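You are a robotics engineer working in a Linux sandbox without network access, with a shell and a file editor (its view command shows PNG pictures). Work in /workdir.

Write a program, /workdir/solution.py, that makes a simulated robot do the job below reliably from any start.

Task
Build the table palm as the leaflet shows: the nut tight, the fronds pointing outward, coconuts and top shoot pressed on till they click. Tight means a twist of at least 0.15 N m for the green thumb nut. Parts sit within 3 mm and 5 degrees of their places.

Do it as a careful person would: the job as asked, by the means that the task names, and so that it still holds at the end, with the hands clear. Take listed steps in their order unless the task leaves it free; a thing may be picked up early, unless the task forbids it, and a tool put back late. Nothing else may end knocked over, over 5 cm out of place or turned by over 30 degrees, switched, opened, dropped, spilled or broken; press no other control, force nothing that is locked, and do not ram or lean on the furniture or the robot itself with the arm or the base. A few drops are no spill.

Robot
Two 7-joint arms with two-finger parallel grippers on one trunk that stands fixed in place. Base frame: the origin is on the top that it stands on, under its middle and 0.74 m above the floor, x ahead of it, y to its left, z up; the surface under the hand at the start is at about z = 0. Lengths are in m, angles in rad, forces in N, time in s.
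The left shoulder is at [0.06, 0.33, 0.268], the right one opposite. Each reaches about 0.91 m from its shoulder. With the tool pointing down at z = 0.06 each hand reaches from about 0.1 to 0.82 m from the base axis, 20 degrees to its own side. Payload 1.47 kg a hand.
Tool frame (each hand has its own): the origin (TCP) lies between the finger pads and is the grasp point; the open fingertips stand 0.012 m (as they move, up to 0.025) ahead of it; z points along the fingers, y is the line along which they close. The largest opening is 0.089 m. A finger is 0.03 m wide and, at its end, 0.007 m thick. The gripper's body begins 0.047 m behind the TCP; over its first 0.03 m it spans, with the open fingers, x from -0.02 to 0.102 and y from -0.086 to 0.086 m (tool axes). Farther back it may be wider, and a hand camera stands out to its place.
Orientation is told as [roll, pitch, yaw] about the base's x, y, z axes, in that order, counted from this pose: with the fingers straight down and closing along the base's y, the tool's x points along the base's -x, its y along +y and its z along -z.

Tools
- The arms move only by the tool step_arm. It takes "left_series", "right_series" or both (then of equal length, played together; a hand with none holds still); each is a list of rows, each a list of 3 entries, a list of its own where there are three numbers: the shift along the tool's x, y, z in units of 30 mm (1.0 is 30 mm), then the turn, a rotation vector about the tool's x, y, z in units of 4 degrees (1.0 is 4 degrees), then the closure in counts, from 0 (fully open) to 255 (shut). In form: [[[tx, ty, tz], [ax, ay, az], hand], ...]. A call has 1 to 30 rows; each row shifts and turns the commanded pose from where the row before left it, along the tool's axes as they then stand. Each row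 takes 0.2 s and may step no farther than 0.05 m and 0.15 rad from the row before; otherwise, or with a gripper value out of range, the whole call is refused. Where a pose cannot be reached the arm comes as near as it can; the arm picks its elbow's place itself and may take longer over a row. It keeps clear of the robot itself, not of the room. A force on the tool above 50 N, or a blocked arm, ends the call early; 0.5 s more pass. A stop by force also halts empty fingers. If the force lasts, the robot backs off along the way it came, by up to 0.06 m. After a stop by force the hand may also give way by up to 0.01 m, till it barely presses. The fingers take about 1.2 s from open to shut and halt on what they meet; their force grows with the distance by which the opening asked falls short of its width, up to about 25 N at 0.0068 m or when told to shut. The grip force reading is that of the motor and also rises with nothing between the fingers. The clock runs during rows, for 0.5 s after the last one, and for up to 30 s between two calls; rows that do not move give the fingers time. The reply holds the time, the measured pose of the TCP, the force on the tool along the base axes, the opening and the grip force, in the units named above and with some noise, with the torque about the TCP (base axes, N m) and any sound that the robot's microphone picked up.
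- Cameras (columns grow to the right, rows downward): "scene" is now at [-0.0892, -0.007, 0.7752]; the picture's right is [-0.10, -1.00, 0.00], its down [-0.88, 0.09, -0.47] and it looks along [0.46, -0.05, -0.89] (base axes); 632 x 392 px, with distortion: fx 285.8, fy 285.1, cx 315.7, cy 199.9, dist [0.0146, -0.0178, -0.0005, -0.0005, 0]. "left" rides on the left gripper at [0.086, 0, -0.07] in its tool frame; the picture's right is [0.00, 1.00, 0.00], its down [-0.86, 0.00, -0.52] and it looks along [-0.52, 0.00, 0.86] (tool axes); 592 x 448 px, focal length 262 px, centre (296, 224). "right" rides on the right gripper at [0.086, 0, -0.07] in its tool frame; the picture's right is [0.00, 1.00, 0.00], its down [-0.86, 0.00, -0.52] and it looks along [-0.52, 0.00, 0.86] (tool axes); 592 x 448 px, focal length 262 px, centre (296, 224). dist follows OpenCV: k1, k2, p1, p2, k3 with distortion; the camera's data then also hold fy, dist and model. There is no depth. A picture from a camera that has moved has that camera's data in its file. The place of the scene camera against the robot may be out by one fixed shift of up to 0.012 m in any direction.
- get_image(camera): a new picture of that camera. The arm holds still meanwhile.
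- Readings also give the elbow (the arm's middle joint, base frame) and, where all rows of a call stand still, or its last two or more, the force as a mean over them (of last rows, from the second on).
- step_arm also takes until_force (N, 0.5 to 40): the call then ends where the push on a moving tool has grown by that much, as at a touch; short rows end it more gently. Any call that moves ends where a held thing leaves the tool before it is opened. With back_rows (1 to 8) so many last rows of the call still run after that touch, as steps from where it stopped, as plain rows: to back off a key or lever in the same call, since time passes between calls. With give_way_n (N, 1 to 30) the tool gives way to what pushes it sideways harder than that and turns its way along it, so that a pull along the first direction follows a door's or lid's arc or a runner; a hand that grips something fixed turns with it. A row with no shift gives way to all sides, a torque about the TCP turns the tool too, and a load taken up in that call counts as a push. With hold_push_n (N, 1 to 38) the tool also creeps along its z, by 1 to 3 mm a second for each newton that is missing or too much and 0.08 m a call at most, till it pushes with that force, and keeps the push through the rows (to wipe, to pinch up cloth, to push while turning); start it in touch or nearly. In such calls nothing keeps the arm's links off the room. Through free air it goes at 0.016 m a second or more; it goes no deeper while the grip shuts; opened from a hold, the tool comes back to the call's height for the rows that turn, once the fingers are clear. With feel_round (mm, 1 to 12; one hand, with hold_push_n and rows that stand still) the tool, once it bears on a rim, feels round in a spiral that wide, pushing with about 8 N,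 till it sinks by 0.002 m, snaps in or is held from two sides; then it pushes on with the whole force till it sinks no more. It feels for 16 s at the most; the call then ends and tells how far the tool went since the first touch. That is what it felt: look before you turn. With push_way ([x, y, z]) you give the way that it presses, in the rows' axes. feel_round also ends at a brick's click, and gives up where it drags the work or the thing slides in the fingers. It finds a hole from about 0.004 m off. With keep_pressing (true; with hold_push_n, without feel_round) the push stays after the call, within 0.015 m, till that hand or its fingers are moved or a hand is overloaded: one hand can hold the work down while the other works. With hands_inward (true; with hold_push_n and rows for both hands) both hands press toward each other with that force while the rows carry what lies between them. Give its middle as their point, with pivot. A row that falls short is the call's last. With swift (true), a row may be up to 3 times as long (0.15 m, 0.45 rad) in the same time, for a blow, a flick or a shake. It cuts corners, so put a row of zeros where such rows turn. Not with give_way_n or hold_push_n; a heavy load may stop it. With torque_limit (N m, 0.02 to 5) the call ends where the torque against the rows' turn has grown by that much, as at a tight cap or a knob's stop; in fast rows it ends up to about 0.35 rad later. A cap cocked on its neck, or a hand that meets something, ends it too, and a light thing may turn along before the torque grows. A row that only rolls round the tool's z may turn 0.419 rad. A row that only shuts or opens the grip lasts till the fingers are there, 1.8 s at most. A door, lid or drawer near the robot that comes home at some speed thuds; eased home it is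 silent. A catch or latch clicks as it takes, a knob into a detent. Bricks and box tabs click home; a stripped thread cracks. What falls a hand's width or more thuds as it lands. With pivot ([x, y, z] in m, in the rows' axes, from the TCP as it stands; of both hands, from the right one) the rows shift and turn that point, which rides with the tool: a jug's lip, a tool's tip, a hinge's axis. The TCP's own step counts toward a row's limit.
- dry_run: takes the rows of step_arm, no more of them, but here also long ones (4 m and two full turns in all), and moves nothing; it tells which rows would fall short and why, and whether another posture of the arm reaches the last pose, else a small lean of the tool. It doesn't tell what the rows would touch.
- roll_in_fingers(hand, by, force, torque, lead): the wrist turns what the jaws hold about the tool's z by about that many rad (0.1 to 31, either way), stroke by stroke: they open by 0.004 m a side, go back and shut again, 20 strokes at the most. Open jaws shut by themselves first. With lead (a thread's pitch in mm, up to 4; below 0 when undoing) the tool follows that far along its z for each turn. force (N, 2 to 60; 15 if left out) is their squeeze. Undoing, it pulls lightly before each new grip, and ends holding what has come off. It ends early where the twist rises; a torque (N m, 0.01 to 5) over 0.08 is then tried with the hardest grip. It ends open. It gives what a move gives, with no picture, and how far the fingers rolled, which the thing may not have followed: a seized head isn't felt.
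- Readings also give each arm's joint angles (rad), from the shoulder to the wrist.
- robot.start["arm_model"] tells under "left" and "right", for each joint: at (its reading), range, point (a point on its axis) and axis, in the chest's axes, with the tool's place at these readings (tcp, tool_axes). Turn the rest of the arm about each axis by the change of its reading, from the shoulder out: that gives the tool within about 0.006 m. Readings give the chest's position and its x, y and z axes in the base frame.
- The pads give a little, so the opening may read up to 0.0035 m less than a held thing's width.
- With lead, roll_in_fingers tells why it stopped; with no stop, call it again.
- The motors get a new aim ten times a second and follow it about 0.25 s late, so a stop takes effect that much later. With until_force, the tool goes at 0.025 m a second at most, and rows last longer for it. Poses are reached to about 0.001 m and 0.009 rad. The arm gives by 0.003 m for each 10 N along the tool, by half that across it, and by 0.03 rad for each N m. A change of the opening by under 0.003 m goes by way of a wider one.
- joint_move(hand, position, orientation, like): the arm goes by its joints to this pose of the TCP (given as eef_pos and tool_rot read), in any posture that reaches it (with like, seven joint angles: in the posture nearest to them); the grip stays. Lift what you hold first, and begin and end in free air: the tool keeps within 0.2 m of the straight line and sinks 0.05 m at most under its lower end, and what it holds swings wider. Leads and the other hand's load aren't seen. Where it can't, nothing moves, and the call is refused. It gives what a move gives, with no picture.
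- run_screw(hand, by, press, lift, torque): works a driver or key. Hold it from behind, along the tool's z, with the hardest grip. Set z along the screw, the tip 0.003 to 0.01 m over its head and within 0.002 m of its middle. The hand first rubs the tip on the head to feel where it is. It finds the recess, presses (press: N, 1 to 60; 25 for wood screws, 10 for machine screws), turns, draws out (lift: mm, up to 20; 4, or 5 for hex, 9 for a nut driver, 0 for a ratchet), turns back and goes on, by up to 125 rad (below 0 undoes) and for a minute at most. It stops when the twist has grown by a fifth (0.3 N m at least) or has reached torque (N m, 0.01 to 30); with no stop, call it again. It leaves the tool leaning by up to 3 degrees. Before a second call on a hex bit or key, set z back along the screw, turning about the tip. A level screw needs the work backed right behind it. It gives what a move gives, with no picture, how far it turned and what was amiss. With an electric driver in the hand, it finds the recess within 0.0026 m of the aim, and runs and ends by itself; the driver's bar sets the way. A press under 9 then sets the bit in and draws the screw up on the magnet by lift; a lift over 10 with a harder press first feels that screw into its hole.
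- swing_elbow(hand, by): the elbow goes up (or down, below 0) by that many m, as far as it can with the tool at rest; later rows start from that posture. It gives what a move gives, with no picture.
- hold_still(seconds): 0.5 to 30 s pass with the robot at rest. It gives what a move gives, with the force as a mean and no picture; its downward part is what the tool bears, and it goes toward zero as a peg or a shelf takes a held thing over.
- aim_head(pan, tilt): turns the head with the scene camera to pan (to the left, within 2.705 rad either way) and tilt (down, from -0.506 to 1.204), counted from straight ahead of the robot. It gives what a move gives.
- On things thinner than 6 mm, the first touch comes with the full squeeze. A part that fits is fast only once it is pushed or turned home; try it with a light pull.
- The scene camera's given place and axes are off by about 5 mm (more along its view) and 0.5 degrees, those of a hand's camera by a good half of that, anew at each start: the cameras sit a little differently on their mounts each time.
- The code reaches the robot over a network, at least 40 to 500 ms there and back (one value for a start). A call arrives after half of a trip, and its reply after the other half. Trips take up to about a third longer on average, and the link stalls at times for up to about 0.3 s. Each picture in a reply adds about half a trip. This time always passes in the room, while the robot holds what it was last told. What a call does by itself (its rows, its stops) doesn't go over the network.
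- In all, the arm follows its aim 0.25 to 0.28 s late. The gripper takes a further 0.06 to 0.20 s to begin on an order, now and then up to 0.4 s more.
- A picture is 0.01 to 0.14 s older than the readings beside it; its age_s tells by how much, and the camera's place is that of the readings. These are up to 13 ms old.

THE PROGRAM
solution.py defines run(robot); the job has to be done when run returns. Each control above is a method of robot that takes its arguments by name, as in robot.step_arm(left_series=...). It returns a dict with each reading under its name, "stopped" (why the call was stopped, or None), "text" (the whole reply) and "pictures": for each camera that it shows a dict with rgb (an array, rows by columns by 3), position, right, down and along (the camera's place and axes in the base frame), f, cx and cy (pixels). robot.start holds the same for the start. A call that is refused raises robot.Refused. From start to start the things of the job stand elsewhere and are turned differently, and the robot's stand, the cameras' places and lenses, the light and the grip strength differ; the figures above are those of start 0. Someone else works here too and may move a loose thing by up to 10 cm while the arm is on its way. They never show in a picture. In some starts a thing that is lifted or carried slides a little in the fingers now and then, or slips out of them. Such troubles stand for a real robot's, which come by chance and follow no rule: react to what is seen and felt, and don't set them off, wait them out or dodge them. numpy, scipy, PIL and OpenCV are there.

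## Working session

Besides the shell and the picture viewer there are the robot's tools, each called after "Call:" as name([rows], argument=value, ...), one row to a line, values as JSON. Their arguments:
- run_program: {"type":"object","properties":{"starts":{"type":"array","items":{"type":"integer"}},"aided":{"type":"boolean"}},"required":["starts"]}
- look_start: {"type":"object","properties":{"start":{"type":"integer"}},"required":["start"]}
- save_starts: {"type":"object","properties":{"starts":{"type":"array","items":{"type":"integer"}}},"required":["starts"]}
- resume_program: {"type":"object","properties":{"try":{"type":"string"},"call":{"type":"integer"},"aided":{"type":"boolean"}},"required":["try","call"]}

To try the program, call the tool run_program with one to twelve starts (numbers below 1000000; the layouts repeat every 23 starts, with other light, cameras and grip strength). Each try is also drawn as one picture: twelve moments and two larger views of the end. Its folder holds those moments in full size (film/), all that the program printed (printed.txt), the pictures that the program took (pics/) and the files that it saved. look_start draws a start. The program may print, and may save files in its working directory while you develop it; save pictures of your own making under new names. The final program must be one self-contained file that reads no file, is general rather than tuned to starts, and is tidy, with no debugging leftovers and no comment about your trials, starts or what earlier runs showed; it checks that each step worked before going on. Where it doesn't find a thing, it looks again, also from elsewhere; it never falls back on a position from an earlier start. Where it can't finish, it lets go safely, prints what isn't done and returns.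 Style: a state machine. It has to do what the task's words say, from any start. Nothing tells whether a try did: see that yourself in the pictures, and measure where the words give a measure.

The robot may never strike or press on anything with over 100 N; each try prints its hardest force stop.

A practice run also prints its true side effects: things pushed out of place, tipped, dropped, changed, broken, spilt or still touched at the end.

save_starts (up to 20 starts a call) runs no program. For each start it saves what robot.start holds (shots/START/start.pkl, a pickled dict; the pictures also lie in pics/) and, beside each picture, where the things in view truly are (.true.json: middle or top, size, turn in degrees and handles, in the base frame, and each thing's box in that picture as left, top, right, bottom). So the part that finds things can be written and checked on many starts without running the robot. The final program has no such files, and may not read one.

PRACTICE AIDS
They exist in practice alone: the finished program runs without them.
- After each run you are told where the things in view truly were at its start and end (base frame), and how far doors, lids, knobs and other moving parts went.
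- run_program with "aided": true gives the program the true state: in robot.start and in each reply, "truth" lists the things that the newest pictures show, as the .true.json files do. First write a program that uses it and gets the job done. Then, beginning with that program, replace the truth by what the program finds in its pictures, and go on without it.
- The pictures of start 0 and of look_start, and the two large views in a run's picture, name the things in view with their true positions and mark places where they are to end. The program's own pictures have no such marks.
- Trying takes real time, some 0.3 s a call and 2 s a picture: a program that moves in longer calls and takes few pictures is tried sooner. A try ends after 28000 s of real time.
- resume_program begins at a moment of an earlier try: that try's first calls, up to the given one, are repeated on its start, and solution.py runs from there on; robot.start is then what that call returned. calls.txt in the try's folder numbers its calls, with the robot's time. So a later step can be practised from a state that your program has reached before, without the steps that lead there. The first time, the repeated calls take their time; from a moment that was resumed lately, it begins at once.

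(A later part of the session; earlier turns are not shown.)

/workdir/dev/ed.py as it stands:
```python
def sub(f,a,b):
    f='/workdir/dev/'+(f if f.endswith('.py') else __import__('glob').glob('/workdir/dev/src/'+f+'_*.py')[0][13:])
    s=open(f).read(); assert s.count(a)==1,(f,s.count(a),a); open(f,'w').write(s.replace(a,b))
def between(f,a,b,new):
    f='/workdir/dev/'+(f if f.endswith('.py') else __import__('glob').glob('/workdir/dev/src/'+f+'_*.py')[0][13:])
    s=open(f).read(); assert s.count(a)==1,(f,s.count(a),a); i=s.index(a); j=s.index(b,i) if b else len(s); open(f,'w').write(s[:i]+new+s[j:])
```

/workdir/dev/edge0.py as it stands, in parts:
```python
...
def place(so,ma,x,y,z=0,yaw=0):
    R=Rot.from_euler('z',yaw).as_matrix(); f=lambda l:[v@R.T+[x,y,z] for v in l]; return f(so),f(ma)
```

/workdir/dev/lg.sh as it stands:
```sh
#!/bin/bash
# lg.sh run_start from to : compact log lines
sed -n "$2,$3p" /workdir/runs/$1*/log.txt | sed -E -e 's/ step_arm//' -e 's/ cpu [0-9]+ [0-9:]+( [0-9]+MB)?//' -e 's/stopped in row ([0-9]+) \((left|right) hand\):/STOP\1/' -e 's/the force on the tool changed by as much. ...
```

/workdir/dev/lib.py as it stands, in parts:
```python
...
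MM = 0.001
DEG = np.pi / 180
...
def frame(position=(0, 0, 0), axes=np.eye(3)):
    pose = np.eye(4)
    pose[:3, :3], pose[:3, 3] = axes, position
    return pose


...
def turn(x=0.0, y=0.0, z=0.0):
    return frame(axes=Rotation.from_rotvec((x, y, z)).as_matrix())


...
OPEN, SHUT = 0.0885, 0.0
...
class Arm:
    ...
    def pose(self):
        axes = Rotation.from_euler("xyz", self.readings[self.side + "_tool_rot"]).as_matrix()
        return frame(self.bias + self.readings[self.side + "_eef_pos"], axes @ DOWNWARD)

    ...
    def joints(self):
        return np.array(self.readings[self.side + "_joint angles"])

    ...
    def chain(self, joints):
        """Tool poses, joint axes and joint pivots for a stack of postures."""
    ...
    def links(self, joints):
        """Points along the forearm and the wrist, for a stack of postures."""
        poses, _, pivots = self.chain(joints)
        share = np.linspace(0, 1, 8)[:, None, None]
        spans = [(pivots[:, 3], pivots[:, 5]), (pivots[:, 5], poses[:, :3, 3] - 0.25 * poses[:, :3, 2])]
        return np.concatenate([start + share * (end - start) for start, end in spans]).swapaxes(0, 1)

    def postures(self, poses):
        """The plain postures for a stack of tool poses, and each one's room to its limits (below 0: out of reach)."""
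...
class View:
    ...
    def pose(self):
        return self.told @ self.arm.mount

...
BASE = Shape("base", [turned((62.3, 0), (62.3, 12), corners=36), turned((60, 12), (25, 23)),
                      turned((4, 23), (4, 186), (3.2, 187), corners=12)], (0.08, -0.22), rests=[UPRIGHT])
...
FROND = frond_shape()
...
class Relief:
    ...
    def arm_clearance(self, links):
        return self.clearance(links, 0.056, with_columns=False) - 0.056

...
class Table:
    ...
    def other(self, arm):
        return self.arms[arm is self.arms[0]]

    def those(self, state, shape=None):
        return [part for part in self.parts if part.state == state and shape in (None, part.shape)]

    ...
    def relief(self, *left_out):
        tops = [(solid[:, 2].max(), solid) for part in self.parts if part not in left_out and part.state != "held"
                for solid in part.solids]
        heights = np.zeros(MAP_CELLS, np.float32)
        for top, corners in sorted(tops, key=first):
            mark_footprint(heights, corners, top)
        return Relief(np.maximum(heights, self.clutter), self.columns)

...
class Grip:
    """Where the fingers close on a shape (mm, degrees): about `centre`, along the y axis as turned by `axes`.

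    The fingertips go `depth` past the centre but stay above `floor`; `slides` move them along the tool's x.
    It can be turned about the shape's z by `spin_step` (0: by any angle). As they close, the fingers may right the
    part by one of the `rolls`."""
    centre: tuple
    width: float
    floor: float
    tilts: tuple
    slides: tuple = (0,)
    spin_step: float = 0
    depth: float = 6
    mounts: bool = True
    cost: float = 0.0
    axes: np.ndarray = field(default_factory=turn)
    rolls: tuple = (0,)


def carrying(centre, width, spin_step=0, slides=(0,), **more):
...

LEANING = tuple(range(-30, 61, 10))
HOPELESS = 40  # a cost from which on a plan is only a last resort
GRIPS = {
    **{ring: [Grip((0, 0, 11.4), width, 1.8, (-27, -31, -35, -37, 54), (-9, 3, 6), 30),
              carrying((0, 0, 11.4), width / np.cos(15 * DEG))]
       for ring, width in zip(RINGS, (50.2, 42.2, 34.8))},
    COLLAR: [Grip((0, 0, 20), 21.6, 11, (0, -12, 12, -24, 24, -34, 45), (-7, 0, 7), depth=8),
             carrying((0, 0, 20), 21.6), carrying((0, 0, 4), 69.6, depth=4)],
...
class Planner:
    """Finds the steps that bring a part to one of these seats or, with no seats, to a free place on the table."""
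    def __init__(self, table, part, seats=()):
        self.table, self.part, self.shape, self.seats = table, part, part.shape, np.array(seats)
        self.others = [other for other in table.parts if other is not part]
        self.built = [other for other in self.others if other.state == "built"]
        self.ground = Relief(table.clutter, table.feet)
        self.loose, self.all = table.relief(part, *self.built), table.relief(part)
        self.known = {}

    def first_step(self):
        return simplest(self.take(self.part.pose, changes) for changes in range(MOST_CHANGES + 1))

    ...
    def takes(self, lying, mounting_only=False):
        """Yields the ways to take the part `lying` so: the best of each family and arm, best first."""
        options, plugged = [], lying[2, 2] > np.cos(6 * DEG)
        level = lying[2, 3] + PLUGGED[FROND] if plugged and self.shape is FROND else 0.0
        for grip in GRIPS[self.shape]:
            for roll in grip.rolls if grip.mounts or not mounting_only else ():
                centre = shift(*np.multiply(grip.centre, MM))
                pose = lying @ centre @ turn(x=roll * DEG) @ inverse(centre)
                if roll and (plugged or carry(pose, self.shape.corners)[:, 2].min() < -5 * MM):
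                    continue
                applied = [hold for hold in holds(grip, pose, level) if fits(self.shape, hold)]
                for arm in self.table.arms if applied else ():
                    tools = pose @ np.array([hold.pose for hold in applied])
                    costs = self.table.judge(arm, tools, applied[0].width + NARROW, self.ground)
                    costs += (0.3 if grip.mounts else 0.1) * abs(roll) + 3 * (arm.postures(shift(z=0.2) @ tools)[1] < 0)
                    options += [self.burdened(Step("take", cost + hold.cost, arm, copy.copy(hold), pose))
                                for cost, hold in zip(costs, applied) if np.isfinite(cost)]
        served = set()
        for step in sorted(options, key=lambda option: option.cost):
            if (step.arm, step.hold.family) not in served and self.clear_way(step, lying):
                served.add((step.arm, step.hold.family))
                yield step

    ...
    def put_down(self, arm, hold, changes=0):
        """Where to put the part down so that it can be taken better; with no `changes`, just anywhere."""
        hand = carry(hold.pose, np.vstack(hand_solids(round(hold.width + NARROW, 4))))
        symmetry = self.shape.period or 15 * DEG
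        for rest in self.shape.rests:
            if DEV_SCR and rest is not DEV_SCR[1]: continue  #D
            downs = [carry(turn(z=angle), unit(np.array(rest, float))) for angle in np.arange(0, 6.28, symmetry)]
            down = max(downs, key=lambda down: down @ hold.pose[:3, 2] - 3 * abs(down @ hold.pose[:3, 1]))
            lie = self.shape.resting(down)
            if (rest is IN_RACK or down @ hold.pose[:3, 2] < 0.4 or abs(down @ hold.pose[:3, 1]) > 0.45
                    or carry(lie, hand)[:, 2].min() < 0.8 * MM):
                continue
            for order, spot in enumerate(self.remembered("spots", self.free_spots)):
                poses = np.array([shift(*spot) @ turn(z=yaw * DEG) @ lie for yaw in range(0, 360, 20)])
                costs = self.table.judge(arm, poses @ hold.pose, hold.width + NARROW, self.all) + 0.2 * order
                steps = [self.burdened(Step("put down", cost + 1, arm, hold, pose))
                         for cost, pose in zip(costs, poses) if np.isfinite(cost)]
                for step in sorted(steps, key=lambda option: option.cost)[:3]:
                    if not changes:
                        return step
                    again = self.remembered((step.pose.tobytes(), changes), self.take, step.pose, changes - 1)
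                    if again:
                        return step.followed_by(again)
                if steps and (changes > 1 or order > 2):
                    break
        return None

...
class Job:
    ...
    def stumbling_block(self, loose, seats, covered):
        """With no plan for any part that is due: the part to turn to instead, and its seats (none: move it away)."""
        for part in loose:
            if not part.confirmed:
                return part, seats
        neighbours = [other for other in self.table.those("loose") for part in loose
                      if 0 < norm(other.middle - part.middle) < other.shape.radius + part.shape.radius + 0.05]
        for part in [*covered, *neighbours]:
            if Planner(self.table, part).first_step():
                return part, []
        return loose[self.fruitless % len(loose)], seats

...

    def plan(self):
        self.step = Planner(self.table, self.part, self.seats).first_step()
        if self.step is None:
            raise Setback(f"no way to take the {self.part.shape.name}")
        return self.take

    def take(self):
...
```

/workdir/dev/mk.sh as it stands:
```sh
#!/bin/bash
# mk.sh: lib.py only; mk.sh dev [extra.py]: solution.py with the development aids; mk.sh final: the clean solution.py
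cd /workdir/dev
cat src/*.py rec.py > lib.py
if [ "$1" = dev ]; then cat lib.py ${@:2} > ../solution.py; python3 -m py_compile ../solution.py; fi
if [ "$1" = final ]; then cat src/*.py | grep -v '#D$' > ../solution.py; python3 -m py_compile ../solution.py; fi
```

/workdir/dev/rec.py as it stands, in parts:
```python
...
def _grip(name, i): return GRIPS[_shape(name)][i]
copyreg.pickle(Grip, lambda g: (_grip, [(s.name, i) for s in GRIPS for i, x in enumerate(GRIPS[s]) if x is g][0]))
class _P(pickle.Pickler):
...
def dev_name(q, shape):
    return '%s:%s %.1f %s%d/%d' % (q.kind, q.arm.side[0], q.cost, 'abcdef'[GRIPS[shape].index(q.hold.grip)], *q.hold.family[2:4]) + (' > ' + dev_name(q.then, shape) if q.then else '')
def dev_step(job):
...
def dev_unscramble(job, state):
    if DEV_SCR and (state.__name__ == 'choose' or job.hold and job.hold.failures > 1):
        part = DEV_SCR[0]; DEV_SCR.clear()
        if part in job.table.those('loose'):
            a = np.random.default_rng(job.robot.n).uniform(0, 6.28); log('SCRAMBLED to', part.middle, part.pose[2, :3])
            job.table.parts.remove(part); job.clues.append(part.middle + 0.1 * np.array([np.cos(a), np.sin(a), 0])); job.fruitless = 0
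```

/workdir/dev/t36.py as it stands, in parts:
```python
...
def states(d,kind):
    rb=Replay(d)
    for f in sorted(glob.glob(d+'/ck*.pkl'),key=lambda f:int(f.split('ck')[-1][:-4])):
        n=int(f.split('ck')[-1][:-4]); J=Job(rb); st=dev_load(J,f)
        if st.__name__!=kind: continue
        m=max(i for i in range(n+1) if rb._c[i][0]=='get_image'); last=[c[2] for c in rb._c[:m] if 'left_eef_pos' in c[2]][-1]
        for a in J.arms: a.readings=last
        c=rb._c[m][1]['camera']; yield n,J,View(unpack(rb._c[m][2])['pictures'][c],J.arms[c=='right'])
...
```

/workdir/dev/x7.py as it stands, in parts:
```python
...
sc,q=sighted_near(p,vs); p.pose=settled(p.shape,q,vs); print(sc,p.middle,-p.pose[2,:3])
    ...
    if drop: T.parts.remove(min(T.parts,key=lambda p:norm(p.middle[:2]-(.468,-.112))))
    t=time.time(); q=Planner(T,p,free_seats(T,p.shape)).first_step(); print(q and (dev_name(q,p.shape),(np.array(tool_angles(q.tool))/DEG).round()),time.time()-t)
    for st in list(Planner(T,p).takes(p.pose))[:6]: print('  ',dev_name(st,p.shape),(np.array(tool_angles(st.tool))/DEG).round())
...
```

```bash
cd /workdir/dev; cat > e32.py <<'EOF'
from ed import *
sub('j','''    part by one of the `rolls`."""''','''    part by one of the `rolls`. With it the part may also be set down on the sides `rests`."""''')
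sub('j','''    rolls: tuple = (0,)
''','''    rolls: tuple = (0,)
    rests: list = field(default_factory=list)
''')
sub('j','''LEANING = tuple''','''def makeshift_grips(shape, lying):
    """Grips from above, across its whole width, that serve to move a part `lying` aslant to a better place."""
    grips = []
    for yaw in range(0, 180, 15) if abs(lying[2, 2]) < np.cos(6 * DEG) and shape is not FROND else ():
        axes = frame(axes=lying[:3, :3].T) @ turn(z=yaw * DEG)
        across = (shape.corners - shape.middle) @ axes[:3, 1]
        centre = shape.middle + axes[:3, 1] * (across.min() + across.max()) / 2
        if np.ptp(across) < OPEN - 3 * MM:
            grips.append(Grip(tuple(centre / MM), np.ptp(across) / MM, -np.inf, range(-30, 31, 15), (-7, 0, 7), 180,
                              mounts=False, cost=3, axes=axes, rests=[-lying[2, :3]]))
    return grips


LEANING = tuple''')
sub('j','''        for grip in GRIPS[self.shape]:
            for roll''','''        for grip in GRIPS[self.shape] + ([] if len(self.seats) else makeshift_grips(self.shape, lying)):
            for roll''')
sub('j','''for rest in self.shape.rests:''','''for rest in self.shape.rests + hold.grip.rests:''')
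sub('j','''if other is not part]
        self.built''','''if other is not part and (len(seats) or other.state != "stranger")]
        self.built''')
sub('m','''            if Planner(self.table, part).first_step():
                return part, []''','''            if not part.confirmed or Planner(self.table, part).first_step():
                return part, []''')
sub('m','''    def plan(self):
        self.step = Planner(self.table, self.part, self.seats).first_step()
''','''    def plan(self):
        """Finds a way to the seat or, if there is none, to a better place."""
        self.step = Planner(self.table, self.part, self.seats).first_step()
        if self.step is None and len(self.seats):
            self.seats, self.step = [], Planner(self.table, self.part).first_step()
''')
EOF
python3 e32.py
python3 - <<'EOF'
s=open('/workdir/dev/rec.py').read()
s=s.replace("copyreg.pickle(Grip, lambda g: (_grip, [(s.name, i) for s in GRIPS for i, x in enumerate(GRIPS[s]) if x is g][0]))",
"def _grip2(d): return Grip(**d)\ncopyreg.pickle(Grip, lambda g: ([(_grip, (s.name, i)) for s in GRIPS for i, x in enumerate(GRIPS[s]) if x is g] + [(_grip2, (g.__dict__,))])[0])")
s=s.replace("'abcdef'[GRIPS[shape].index(q.hold.grip)]","'abcdef'[GRIPS[shape].index(q.hold.grip)] if q.hold.grip in GRIPS[shape] else 'M'")
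open('/workdir/dev/rec.py','w').write(s)
EOF
./mk.sh; export OMP_NUM_THREADS=1 OPENBLAS_NUM_THREADS=1; sed -i '/^d=.*216/,$d' x7.py; sed -i 's/q=Planner(T,p,free_seats(T,p.shape)).first_step()/q=Planner(T,p).first_step()/' x7.py; timeout 300 python3 x7.py
for r in 212 214 216 219 211; do echo "== $r"; grep -a "^==\|^found\|^locate\|TROUBLE\|SCRAMBLED\|^step" ../runs/029_start$r/log.txt | grep -av "== \(plan\|take\|lift\|proceed\|choose\|locate\|enter\|seat\|check\|bring\|put_down\|hand_over\|recover\|screw\|wake\)\|^step \(mount\|put\|hand\)" | awk '/SCRAMBLED|TROUBLE/{n=7} n>0{print; n--}' | sed -E 's/ cpu.*//; s/ open.*//; s/ [0-9.]+ ([a-fM]-?[0-9]+)\/-?[0-9]+/ \1/g; s/  +/ /g; s/SCRAMBLED to/\n SCR/; s/!! TROUBLE Setback/\n !!/; s/survey //; s/step //; s/take:/t/g; s/put down:/p/g; s/hand over:/h/g; s/mount:/m/g' | tr '\n' '|' | sed 's/| SCR/\n SCR/g; s/| !!/\n !!/g' | cut -c1-330; echo; done
```

```text
0.6041346251582995 [ 0.4841 -0.0845  0.0147] [ 0.4352 -0.0132  0.9002]
('take:l 6.5 M-30/-7 > put down:l 1.2 M-30/-7', array([-135.,  -30.,   -0.])) 1.008849859237671
   take:l 5.3 M-30/-7 [-135.  -30.   -0.]
   take:l 5.4 M30/7 [45. 30.  0.]
('take:l 4.3 M0/0 > put down:l 1.0 M0/0', array([180.,  -0.,  -0.])) 0.5325736999511719
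   take:l 4.0 M-15/0 [-165.  -15.   -0.]
   take:l 3.2 M0/0 [180.  -0.  -0.]
   take:l 3.3 M-30/0 [-165.  -30.   -0.]
   take:r 3.4 M-30/0 [150. -30.   0.]
   take:l 3.4 M-15/0 [180. -15.   0.]
   take:l 3.4 M30/0 [15. 30. -0.]
== 212

 !!('stopped on the way')|
 SCR [ 0.342 -0.188 0.0251] [ 0.5 -0.866 -0. ]|== seek large ring call 105|found large ring 1.13 [ 367. -179. 8.] tilt 0|locate 1.00 1.05|tl a-37 > ml a-37|locate 1.06 1.13|tr a-37 > mr a-37|
 !!('stopped on the way')|
 SCR [ 0.342 -0.188 0.0174] [ 0.866 -0.5 -0. ]|== seek small ring call 276|found small ring 0.5 [ 343. -194. 17.] tilt 90|locate 1.02 0.91|tr a-31 > mr a-31|locate 0.54 0.50|tl b-90 > pl b-90 > tr a54 > mr a54|
 SCR [ 0.342 -0.168 0.0184] [-0.6754 0. -0.7374]|== seek collar call 612|found collar 0.61 [ 343. -167. 19.] tilt 137|locate 0.65 0.61|tr c120 > hl a0 > ml a0|locate 0.64 0.61|tr b45 > pr b45|
 SCR [ 0.342 -0.208 0.0101] [-0.5948 0.5948 0.5408]|== seek coconut call 715|found coconut 0.58 [ 342. -206. 10.] tilt 57|locate 0.58 0.58|tl b45 > pl b45 > tl a0 > ml a0|locate 0.44 0.46|tl a-10 > ml a-10|
 SCR [ 0.322 -0.208 0.013] [-0. 0. -1.]|== seek crown call 902|found crown 0.6 [ 318. -208. 18.] tilt 0|locate 0.62 0.60|tr b165 > hl a0 > ml a0|locate 0.79 0.80|tl b-45 > pl b-45 > tl a0 > ml a0|

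== 214

 SCR [ 0.542 -0.368 0.0251] [ 0.866 -0.5 -0. ]|== seek large ring call 100|found large ring 0.62 [ 550. -343. 8.] tilt 0|locate 0.94 0.86|tr a-37 > mr a-37|locate 0.71 0.62|tr a-37 > mr a-37|
 SCR [ 0.4473 -0.4905 0.0071] [-0.003 -0.0049 1. ]|== seek small ring call 266|found small ring 1.19 [ 447. -490. 8.] tilt 0|locate 0.94 1.04|tr a-27 > mr a-27|locate 1.03 1.19|tr a-31 > mr a-31|
 SCR [ 0.362 -0.348 0.0184] [-0.6754 0. -0.7374]|== seek collar call 391|found collar 0.6 [ 362. -346. 18.] tilt 137|locate 0.68 0.60|tr c120 > hl a0 > ml a0|locate 0.59 0.66|tl b45 > pl b45|
 SCR [ 0.362 -0.348 0.0101] [-0.4206 -0.7285 0.5408]|== seek coconut call 496|found coconut 0.59 [ 356. -349. 10.] tilt 57|locate 0.51 0.59|tl b120 > pl b120 > tr b-75 > pr b-75 > tl a-10 > ml a-10|locate 0.58 0.51|tr b75 > pr b75 > tr a-10 > mr a-10|
 !!('the coconut is not as it was seen')|locate 0.00 0.61|== seek coconut call 591|found coconut 0.55 [ 170. -229. 10.] tilt 90|locate 0.54 0.55|tl b-105 > pl b-105 > tr b75 > pr b75 > tl a0 > ml a0|locate 0.51 0.54|
 !!('the grip failed')|locate 0.58 0.58|tr a-10 > mr a-10|locate 0.59 0.62|tr a-10 > mr a-10|locate 0.77 0.72|tr a-34 > hl b-150 > pl b-150|
 SCR [ 0.322 -0.368 0.013] [-0. 0. -1.]|== seek crown call 855|found crown 0.67 [ 319. -369. 17.] tilt 1|locate 0.60 0.67|tr b150 > hl a0 > ml a0|locate 0.74 0.74|tl c60 > pl c60|
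 SCR [ 0.362 -0.348 0.0126] [ 0.7071 -0.7071 -0. ]|== seek nut call 949|found nut 0.64 [ 360. -348. 13.] tilt 90|locate 0.72 0.64|tl c60 > pl c60 > tr a0 > mr a0|locate 0.84 0.72|tr a0 > mr a0|

== 216

 SCR [ 0.362 -0.328 0.0251] [0.5 0.866 0. ]|== seek large ring call 105|found large ring 0.99 [ 355. -353. 8.] tilt 0|locate 0.98 0.85|tl a-37 > ml a-37|locate 1.05 0.99|tr a-37 > mr a-37|
 !!('the part did not come up')|== seek large ring call 175|found large ring 0.94 [ 364. -364. 8.] tilt 0|locate 1.01 0.94|tr a-37 > mr a-37|locate 1.00 0.99|tr a-35 > mr a-35|
 SCR [ 0.2415 -0.2461 0.008 ] [-0.0001 -0.0016 1. ]|== seek small ring call 303|found small ring 1.19 [ 242. -246. 8.] tilt 0|locate 1.06 1.03|tl a-31 > ml a-31|locate 1.06 1.19|tl a-31 > ml a-31|
 !!('the part did not come up')|== seek collar call 394|found collar 0.7 [ 438. -430. 15.] tilt 0|locate 0.74 0.70|tr a-12 > mr a-12|locate 0.59 0.49|tl b60 > pl b60|
 SCR [ 0.362 -0.288 0.0102] [-0. -1. 0.]|== seek coconut call 475|found coconut 0.58 [ 362. -288. 10.] tilt 90|locate 0.54 0.58|tl b75 > pl b75 > tr a-10 > mr a-10|locate 0.49 0.47|tr a-10 > mr a-10|
 SCR [ 0.322 -0.308 0.0175] [ 0.3903 -0. -0.9207]|== seek crown call 668|found crown 0.63 [ 328. -305. 17.] tilt 0|locate 0.60 0.63|tl b-165 > hr a0 > mr a0|locate 0.75 0.62|tr c60 > pr c60|
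 SCR [ 0.342 -0.308 0.0126] [-0.2588 0.9659 -0. ]|== seek nut call 761|found nut 0.6 [ 341. -306. 13.] tilt 90|locate 0.67 0.60|tr b75 > pr b75 > tr c60 > pr c60 > tr a0 > mr a0|locate 0.78 0.67|tr b75 > pr b75 > tr c60 > pr c60 > tr a0 > mr a0|

== 219

 SCR [ 0.362 -0.368 0.0251] [0.5 0.866 0. ]|== seek large ring call 105|found large ring 0.66 [ 362. -370. 25.] tilt 89|locate 0.98 0.91|tl a-37 > ml a-37|locate 0.77 0.66|tl a-37 > ml a-37|
 SCR [ 0.362 -0.308 0.0174] [ 0.5 -0.866 -0. ]|== seek small ring call 275|found small ring 0.58 [ 362. -308. 17.] tilt 90|locate 1.05 1.01|tl a-31 > ml a-31|locate 0.71 0.58|tl b-75 > pl b-75 > tr a54 > mr a54|
 !!('the part has left the fingers')|== seek small ring call 674|found small ring 1.16 [ 308. -208. 8.] tilt 0|locate 1.05 1.16|tl a-31 > ml a-31|locate 0.59 0.65|tr b0 > hl c90 > pl c90|
 !!('the part did not come up')|== seek collar call 744|found collar 0.61 [ 576. -369. 15.] tilt 0|locate 0.60 0.61|tr a0 > mr a0|locate 0.63 0.70|tl b60 > pl b60|
 SCR [ 0.342 -0.308 0.0102] [0.7071 0.7071 0. ]|== seek coconut call 826|found coconut 0.62 [ 344. -309. 10.] tilt 90|locate 0.58 0.62|tl b-75 > pl b-75 > tr a-10 > mr a-10|locate 0.60 0.62|tl a10 > ml a10|
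 !!('stopped on the way')|== seek crown call 989|found crown 0.67 [ 397. -328. 13.] tilt 0|locate 0.69 0.67|tr a0 > mr a0|
 !!('the part did not come up')|== seek crown call 1018|found crown 0.71 [ 397. -327. 13.] tilt 0|locate 0.68 0.71|tr a0 > mr a0|locate 0.81 0.78|tl c60 > pl c60|
 SCR [ 0.342 -0.308 0.0126] [ 0.9659 -0.2588 0. ]|== seek nut call 1087|found nut 0.67 [ 343. -307. 13.] tilt 90|locate 0.67 0.67|tl c60 > pl c60 > tr a0 > mr a0|locate 0.79 0.67|tr a0 > mr a0|

== 211

 SCR [0.502 0.552 0.0251] [ 0.866 -0.5 -0. ]|== seek large ring call 100|found large ring 0.56 [508. 554. 25.] tilt 90|locate 1.00 0.84|tl a-37 > ml a-37|locate 0.64 0.56|tl b-90 > pl b-90 > tl a-37 > ml a-37|
 SCR [0.3066 0.3204 0.0076] [0.0011 0.0022 1. ]|== seek small ring call 359|found small ring 1.16 [307. 320. 8.] tilt 0|locate 1.09 1.06|tl a-31 > ml a-31|locate 0.96 1.16|tl a-31 > ml a-31|
 SCR [0.282 0.072 0.015] [-0. 0. -1.]|== seek collar call 479|found collar 0.68 [281. 73. 15.] tilt 180|locate 0.65 0.68|tr c165 > hl a0 > ml a0|locate 0.60 0.64|tl b45 > pl b45|
 SCR [0.302 0.052 0.0101] [0.4206 0.7285 0.5408]|== seek coconut call 584|found coconut 0.61 [308. 52. 14.] tilt 0|locate 0.25 0.38|found coconut 0.38 [ 469. -111. 14.] tilt 0|locate 0.58 0.45|tl a0 > ml a0|
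 SCR [0.262 0.092 0.0175] [ 0.3903 -0. -0.9207]|== seek crown call 790|found crown 0.54 [270. 90. 13.] tilt 180|locate 0.61 0.54|tr b165 > hl a0 > ml a0|locate 0.75 0.65|tl c60 > pl c60|
 SCR [0.3741 0.257 0.0104] [ 0.0035 -0.0032 1. ]|== seek nut call 896|found nut 0.79 [374. 256. 10.] tilt 0|locate 0.78 0.79|tl a0 > ml a0|== finish nut call 993|
```

```bash
cd /workdir/dev; ./lg.sh 029_start212 74 84 200; ./lg.sh 029_start212 312 321 200; echo; ./lg.sh 029_start214 680 712 170 | grep -v "^ #.*n[0-9]* .*g0.0885"; echo; ./lg.sh 029_start214 836 853 170; echo; ./lg.sh 029_start219 745 758 170; ./lg.sh 029_start219 1150 1157 200;  ./lg.sh 029_start219 1180 1189 200; ./lg.sh 029_start216 468 475 200
```

```text
== lift large ring call 88
 #89 146.6 l n6 [0.2874 -0.0688 0.0676] F[0.8 0.3 -0.5] M[-0.01 -0.01 0.04] g0.0482/27 
in hand 0.66/0.65/0.59 [ 0. 0. 0.1 0. -0.1 0. ]
== proceed large ring call 90
step put down:l 1.4 a-31/6 open 64 at [ 338. -195. 25.] tool [-120. 59. 0.] out None
== put_down large ring call 90
 #92 151.0 l n24 [0.3332 -0.1436 0.0594] F[0.4 -1.2 -0.1] M[0.02 -0.01 -0.03] g0.0482/27 STOP18 the arm was blocked (forearm on somethi ['the left forearm leant on something up to 32 N' 'stops so far:
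!! TROUBLE Setback('stopped on the way')
== recover large ring call 92
 #93 152.1 l n2 [0.3333 -0.1436 0.0594] F[-0.5 0.3 -0.4] M[-0.02 0.01 0.0] g0.0482/27 ['stops so far: 1']
== proceed large ring call 93
 #260 436.8 l n6 [0.1198 -0.1626 0.0703] F[0.3 0.5 -0.2] M[0.0 -0.01 0.0] g0.0332/27 ['stops so far: 1']
in hand 0.72/0.75/0.61 [-0. -0. 1.1 -0.2 -0.2 -0.1]
== proceed small ring call 261
step put down:l 1.4 a-35/3 open 49 at [ 337. -194. 17.] tool [-130. 55. 0.] out None
== put_down small ring call 261
 #263 442.7 l n30 [0.2993 -0.1806 0.0532] F[-0.4 0.6 0.7] M[0.04 0.0 -0.02] g0.0332/28 STOP25 the arm was blocked; the commanded pose ['the left forearm leant on something up to 24 N' 'stops so far: 2
!! TROUBLE Setback('stopped on the way')
== recover small ring call 263
 #264 443.7 l n2 [0.2993 -0.1805 0.0531] F[0.5 0.0 0.2] M[0.03 -0.01 0.02] g0.0332/28 ['stops so far: 2']
== proceed small ring call 264

 #570 1039.1 r n5 [0.3626 -0.3519 0.0697] F[0.0 0.3 0.0] M[-0.01 0.0 0.0] g0.0279/0 
== choose coconut call 570
== locate coconut call 570
 #572 1045.2 r n12 [0.4795 -0.3624 0.4005] F[-0.3 -0.1 -0.1] M[0.01 -0.01 0.0] g0.0279/0 
 #573 1048.1 joint_move {'hand': 'right' 'position': [0.21789991608606823 -0.761936245189538 0.4008943277643615] 'orientation': [0.0 0.0 1.9198621771937623] 'like': [-1.2
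 #574 1051.6 joint_move {'hand': 'left' 'position': [0.2695867342463835 -0.03337546821011345 0.3996771296006821] 'orientation': [0.0 0.0 2.0803697754631836] 'like': [1.04
 #576 1055.3 l n14 [0.244 -0.2153 0.0775] F[0.2 -0.5 0.0] M[0.01 -0.03 0.0] g0.0279/0 
 #579 1059.6 l n15 [0.2314 -0.2483 0.0764] F[-0.2 0.4 0.0] M[-0.02 0.0 0.0] g0.0281/0 
locate 0.61 survey 0.63
== plan coconut call 580
== take coconut call 580
step take:l 1.1 a0/0 > mount:l 1.1 a0/0 open 34 at [ 254. -239. 0.] tool [-73. -0. 0.] out [0. 0. 0.04]
 #581 1062.6 l n1 [0.2313 -0.2483 0.0764] F[0.2 -0.4 -0.2] M[-0.03 -0.02 -0.04] g0.0338/0 
 #583 1067.3 l n19 [0.2532 -0.2393 0.0745] F[0.0 -0.3 1.1] M[-0.02 -0.03 -0.02] g0.0338/0 
hover 0.00
 #585 1068.7 l n2 [0.2541 -0.2395 0.0744] F[-0.3 -0.7 0.0] M[-0.01 -0.01 0.03] g0.0338/0 
!! TROUBLE Setback('the coconut is not as it was seen')
== recover coconut call 585
== choose coconut call 585
== locate coconut call 585
 #587 1073.8 l n6 [0.2469 -0.218 0.0771] F[-0.3 -0.3 0.3] M[-0.01 0.02 0.01] g0.0338/0 
 #590 1078.1 l n15 [0.2325 -0.2471 0.0772] F[0.1 0.1 -0.7] M[0.01 0.01 0.01] g0.0338/0 
locate 0.00 survey 0.61
== choose coconut call 591
== seek coconut call 591
 #593 1084.0 l n22 [0.1183 -0.1776 0.1816] F[0.5 0.3 0.1] M[0.0 0.02 -0.01] g0.0338/0 
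 #596 1087.2 l n4 [0.0686 -0.1834 0.1823] F[0.5 -0.9 1.2] M[0.01 -0.02 -0.04] g0.0338/0 
 #602 1091.8 l n12 [0.2682 -0.0324 0.3999] F[0.1 -0.6 -0.5] M[0.04 0.0 -0.01] g0.0338/0 
 #603 1096.3 joint_move {'hand': 'left' 'position': [0.2886304627868655 -0.02133443297197501 0.3994622394212258] 'orientation': [0.0 0.0 0.6283185307179582] 'like': [0.99
 #605 1099.2 l n10 [0.3731 -0.1525 0.1797] F[-0.5 0.2 -0.3] M[0.01 -0.01 -0.02] g0.0338/0 
 #608 1101.3 l n4 [0.3315 -0.1782 0.1803] F[0.8 1.1 0.3] M[0.0 0.03 -0.01] g0.0338/0 
 #611 1104.1 l n8 [0.3466 -0.1116 0.182] F[0.3 -0.4 -0.3] M[-0.02 0.02 0.02] g0.0338/0 
 #614 1110.1 l n17 [0.2576 -0.2095 0.2371] F[-0.5 -0.5 0.8] M[-0.02 0.0 0.0] g0.0338/0 

 #723 1296.4 joint_move {'hand': 'right' 'position': [0.21798369247031296 -0.7621125569661757 0.40095915726551706] 'orientation': [0.0 0.0 1.9198621771937623] 'like': [-1
 #724 1299.8 joint_move {'hand': 'left' 'position': [0.2693585834579346 -0.03327210699853172 0.39960658938190635] 'orientation': [0.0 0.0 1.9995475327936265] 'like': [1.0
 #726 1304.1 l n17 [0.3627 -0.3669 0.0679] F[0.0 -0.3 -0.2] M[0.01 -0.02 -0.03] g0.0272/0 
 #729 1311.3 l n30 [0.2274 -0.0551 0.1675] F[-0.3 0.3 0.3] M[0.05 0.02 -0.03] g0.0272/0 
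 #730 1316.0 l n19 [0.3794 -0.4027 0.1237] F[-0.3 0.3 -0.3] M[0.03 -0.03 -0.01] g0.0272/0 
locate 0.62 survey 0.51
== plan coconut call 731
== take coconut call 731
step take:l 1.9 a0/-7 > mount:l 0.6 a0/-7 open 34 at [ 382. -440. 3.] tool [-101. 56. -0.] out [-0.0001 0. 0.04 ]
 #732 1318.0 l n1 [0.3793 -0.4026 0.1234] F[-0.1 0.8 0.0] M[0.04 0.01 0.03] g0.0340/0 
 #734 1325.0 l n30 [0.2256 -0.0558 0.1674] F[0.2 -0.1 0.5] M[-0.02 0.01 -0.03] g0.0340/0 
 #735 1330.3 l n23 [0.3881 -0.4165 0.0686] F[-0.1 -0.9 -0.5] M[0.03 -0.01 0.02] g0.0340/0 
hover 0.58
 refit [-0.1 -0.1 0. 0.1 -0.1 0. ]
 #737 1332.8 {uf: 5} l n10 [0.3859 -0.4194 0.0552] F[0.2 0.5 -0.2] M[-0.01 0.04 -0.01] g0.0340/0 STOP7 the arm was blocked (forearm on somethin ['the left forearm leant o
 #738 1334.1 l n3 [0.3863 -0.4143 0.0683] F[-0.6 -0.8 0.9] M[0.03 -0.02 0.0] g0.0340/0 ['the left forearm leant on something up to 6 N' 'stops so far: 1']
!! TROUBLE Setback('the grip failed')
== recover coconut call 738

 #663 1061.0 {uf: 5} l n3 [0.3583 -0.2993 0.0317] F[0.3 0.5 -0.6] M[0.01 -0.01 0.01] g0.0496/0 
 #664 1062.4 l n1 [0.3583 -0.2992 0.0317] F[0.0 0.7 -0.6] M[0.01 -0.03 0.02] g0.0336/28 
 #665 1063.2 l n1 [0.3583 -0.2992 0.0317] F[0.0 0.0 0.4] M[0.0 -0.02 0.01] g0.0336/28 
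gap 33.6 of 36.0 [ 0.4 0.3 -0.1 1.3 7. -7. ]
in hand 0.58/0.61/0.00 [-1. 0.1 1.5 -0. -1.8 -0. ]
== lift small ring call 666
 #667 1065.2 l n6 [0.3588 -0.2971 0.072] F[-0.2 0.6 0.2] M[-0.05 0.03 -0.02] g0.0336/28 
in hand 0.62/0.59/0.58 [ 0. -0. 0.9 -0.1 0.4 0. ]
== proceed small ring call 668
step put down:l 4.2 b-75/0 > take:r 3.2 a54/-9 > mount:r 0.9 a54/-9 open 50 at [ 366. -315. 17.] tool [-60. 15. -0.] out None
== put_down small ring call 668
 #670 1067.3 l n4 [0.357 -0.3019 0.0592] F[-0.8 0.0 -0.4] M[0.0 0.0 -0.02] g0.0221/2 
!! TROUBLE Setback('the part has left the fingers')
== recover small ring call 670
 #982 1573.0 r n6 [0.1763 -0.4175 0.087] F[-0.3 0.4 -0.8] M[0.0 -0.02 0.02] g0.0268/28 
in hand 0.59/0.59/0.61 [-0. -0. 0.1 -0.1 -0.1 0. ]
== proceed crown call 983
step hand over:l 5.4 b-150/0 > put down:l 1.0 b-150/0 open 88 at [503. 13. 359.] tool [ 80. -65. -7.] out [0.0098 0.0349 0.017 ]
== hand_over crown call 983
 #985 1578.4 r n30 [0.4448 -0.2812 0.116] F[1.8 -0.2 1.2] M[-0.07 0.11 0.06] g0.0000/22 STOP17 the held thing left the tool; the comm 
!! TROUBLE Setback('stopped on the way')
== recover crown call 985
 #1009 1608.7 {uf: 5} r n10 [0.3973 -0.327 0.0444] F[-0.3 0.1 -0.1] M[0.04 0.0 -0.02] g0.0422/0 
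 #1010 1609.9 {uf: 5} r n3 [0.399 -0.327 0.0406] F[0.1 -0.2 -0.6] M[0.02 0.02 -0.01] g0.0422/0 
 #1011 1611.3 r n1 [0.399 -0.327 0.0407] F[-1.0 0.8 -0.2] M[0.0 0.0 -0.03] g0.0266/27 
 #1012 1612.1 r n1 [0.399 -0.327 0.0407] F[0.4 0.6 -0.3] M[0.0 -0.01 0.0] g0.0266/28 
gap 26.6 of 28.0 [ 0.6 0.6 -0. 4.5 -5.4 -5.9]
in hand 0.56/0.55/0.00 [ 0.4 -0.2 0.5 -0.6 -0.3 -0.3]
== lift crown call 1013
 #1014 1614.1 r n6 [0.3984 -0.3281 0.0805] F[0.9 0.0 -0.1] M[0.0 0.01 0.0] g0.0000/13 
!! TROUBLE Setback('the part did not come up')
== recover crown call 1014
 #387 771.0 r n1 [0.4434 -0.4329 0.0395] F[0.4 0.7 0.0] M[-0.01 0.01 -0.01] g0.0212/28 
 #388 772.1 r n1 [0.4434 -0.4329 0.0395] F[0.4 0.1 0.1] M[0.04 0.0 0.0] g0.0212/28 
gap 21.2 of 21.6 [-0.3 -0.9 1. 0.1 0.2 -4.7]
in hand 0.67/0.66/0.00 [ 0.9 0. 1.4 0.1 1. -0.3]
== lift collar call 389
 #390 774.6 r n6 [0.4427 -0.4334 0.079] F[0.1 -0.6 0.6] M[0.0 0.05 -0.02] g0.0130/1 
!! TROUBLE Setback('the part did not come up')
== recover collar call 390
```

```bash
cd /workdir/dev; grep -a "leant" ../runs/02[3-9]*/log.txt | sed -E 's/F\[.*g0\.[0-9]+\/[0-9]+//; s/stopped in row//; s/; the comm[a-z ]*//' | cut -c9-230; export OMP_NUM_THREADS=1 OPENBLAS_NUM_THREADS=1; cat > x9.py <<'EOF'
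from t36 import *
for run,call in (('029_start212',92),('029_start212',263),('029_start214',737)):
    d='/workdir/runs/'+run; J=[J for n,J,v in states(d,'choose') if n<=call][-1]; T=J.table
    r=J.robot._c[call][2]; a=J.arms[0]; a.readings=r
    print(run,call,[l for l in r['text'].split('\n') if 'stop' in l or 'lean' in l])
    q=a.postures(a.pose[None])[0]
    print(' real',a.joints,' plain',q[0].round(2),'elbow',r['left_elbow'])
    R=T.relief()
    for j in (a.joints[None],q):
        L=a.links(j)[0]; _,_,P=a.chain(j); print('  pivots',P[0,3:].round(3).tolist(),'clear %.3f'%R.arm_clearance(L[None])[0])
        print('   per point',[int(1000*R.arm_clearance(x[None,None])[0]) for x in L])
    print('  palm',T.those('built',BASE)[0].pose[:2,3])
EOF
timeout 300 python3 x9.py
```

```text
029_start212/log.txt:  #92 151.0 step_arm  l n24 [0.3332, -0.1436, 0.0594]   18 (left hand): the arm was blocked (forearm on somethi ['the left forearm leant on something, up to 32 N', 'stops so far: 1']
029_start212/log.txt:  #263 442.7 step_arm  l n30 [0.2993, -0.1806, 0.0532]   25 (left hand): the arm was blocked['the left forearm leant on something, up to 24 N', 'stops so far: 2']
029_start214/log.txt:  #737 1332.8 step_arm {'until_force': 5} l n10 [0.3859, -0.4194, 0.0552]   7 (left hand): the arm was blocked (forearm on somethin ['the left forearm leant on something, up to 28 N', 'stops so far: 1'
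029_start214/log.txt:  #738 1334.1 step_arm  l n3 [0.3863, -0.4143, 0.0683]   ['the left forearm leant on something, up to 6 N', 'stops so far: 1']
029_start212 92 ['the left forearm leant on something, up to 32 N', 'stops so far: 1', 'stopped in row 18 (left hand): the arm was blocked (forearm on something outside); the commanded pose is now the measured one']
 real [ 0.134  0.553  0.85   2.293  0.195  0.086 -1.091]  plain [ 1.02  0.38  0.    2.18  1.22  0.37 -1.82] elbow [0.2361, 0.2662, 0.5004]
  pivots [[0.236, 0.266, 0.499], [0.289, 0.026, 0.249], [0.289, 0.026, 0.249], [0.345, -0.065, 0.186]] clear 0.006
   per point [425, 389, 362, 313, 277, 77, 41, 6, 6, 9, 12, 179, 182, 185, 189, 192]
  pivots [[0.142, 0.197, 0.522], [0.276, -0.018, 0.278], [0.276, -0.018, 0.278], [0.344, -0.064, 0.186]] clear 0.192
   per point [425, 390, 355, 321, 286, 268, 233, 199, 199, 198, 197, 196, 195, 194, 193, 192]
  palm [0.3196 0.0706]
029_start212 263 ['the left forearm leant on something, up to 24 N', 'stops so far: 2', 'stopped in row 25 (left hand): the arm was blocked; the commanded pose is now the measured one']
 real [ 0.154  0.681  0.881  2.232 -0.082  0.089 -0.953]  plain [ 1.08  0.44  0.    2.11  1.27  0.42 -1.92] elbow [0.2647, 0.2601, 0.4767]
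  pivots [[0.262, 0.258, 0.475], [0.287, 0.006, 0.232], [0.287, 0.006, 0.232], [0.322, -0.099, 0.177]] clear 0.023
   per point [380, 367, 349, 291, 92, 58, 23, 88, 88, 92, 96, 164, 168, 172, 176, 180]
  pivots [[0.14, 0.179, 0.512], [0.261, -0.047, 0.271], [0.261, -0.047, 0.271], [0.321, -0.099, 0.177]] clear 0.181
   per point [415, 381, 346, 312, 295, 260, 226, 214, 214, 213, 211, 187, 185, 183, 182, 180]
  palm [0.3196 0.0706]
029_start214 737 ['the left forearm leant on something, up to 28 N', 'stops so far: 1', 'stopped in row 7 (left hand): the arm was blocked (forearm on something outside); the commanded pose is now the measured one']
 real [ 0.77   1.234  0.607  1.086  0.696  0.29  -1.583]  plain [ 1.08  1.16  0.    1.01  1.4   0.55 -1.8 ] elbow [0.2469, 0.1039, 0.3234]
  pivots [[0.248, 0.106, 0.324], [0.349, -0.204, 0.193], [0.349, -0.204, 0.193], [0.409, -0.297, 0.139]] clear -0.013
   per point [217, 210, 191, 24, 5, -12, 27, 91, 91, 92, 92, 92, 92, 93, 93, 93]
  pivots [[0.196, 0.074, 0.337], [0.349, -0.213, 0.206], [0.349, -0.213, 0.206], [0.409, -0.297, 0.139]] clear 0.001
   per point [242, 234, 206, 74, 19, 0, 41, 105, 105, 103, 102, 100, 98, 97, 95, 93]
  palm [ 0.3194 -0.08  ]
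```

```bash
cd /workdir/dev; ls; wc -l src/*; ls ../runs | tail -8
```

```text
base.py
beads.npy
ck
corr.txt
corr0r.npy
corr0r2.npy
cv0.py
dbg.py
dr.py
dr2.py
dr3.py
dr4.py
dr5.py
dry_019.pkl
dry_020.pkl
e1.py
e10.py
e2.py
e26.py
e27.py
e28.py
e29.py
e3.py
e30.py
e31.py
e32.py
e4.py
e5.py
e6.py
e7.py
e8.py
e9.py
ecommon.py
ed.py
edge0.py
exp.py
fr.py
lay
lg.sh
lib.py
mk.sh
mkck.py
mont.py
o1.txt
o2.txt
p1.txt
p2.txt
p3.py
p4.py
plot.py
q1.py
rec.py
resume.txt
scr.py
self2.pkl
selfc.pkl
show.py
sm.py
src
src_020
src_022
src_024
src_025
src_027
src_028
src_029
src_v1
t1.py
t10.py
t11.py
t12.py
t13.py
t14.py
t15.py
t16.py
t17.py
t18.py
t19.py
t2.py
t20.py
t21.py
t22.py
t23.py
t24.py
t25.py
t26.py
t27.py
t28.py
t29.py
t3.py
t30.py
t31.py
t32.py
t33.py
t34.py
t35.py
t36.py
t4.py
t5.py
t6.py
t7.py
t8.py
t9.py
u1.py
u10.py
u11.py
u12.py
u13.py
u14.py
u15.py
u16.py
u17.py
u2.py
u3.py
u4.py
u5.py
u6.py
u7.py
u8.py
u9.py
v1.py
v2.py
v3.py
w1.py
w2.py
w3.py
w4.py
w5.py
w6.py
x1.py
x2.py
x3.py
x4.py
x5.py
x6.py
x7.py
x8.py
x9.py
   123 src/a_geometry.py
   245 src/b_arm.py
   185 src/c_view.py
    72 src/d_hand.py
   202 src/e_fit.py
    68 src/f_parts.py
   146 src/g_terrain.py
   276 src/h_table.py
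   169 src/i_find.py
   436 src/j_plan.py
    64 src/k_hold.py
    94 src/l_palm.py
   575 src/m_job.py
  2655 total
028_start205
028_start206
029_start208
029_start211
029_start212
029_start214
029_start216
029_start219
```

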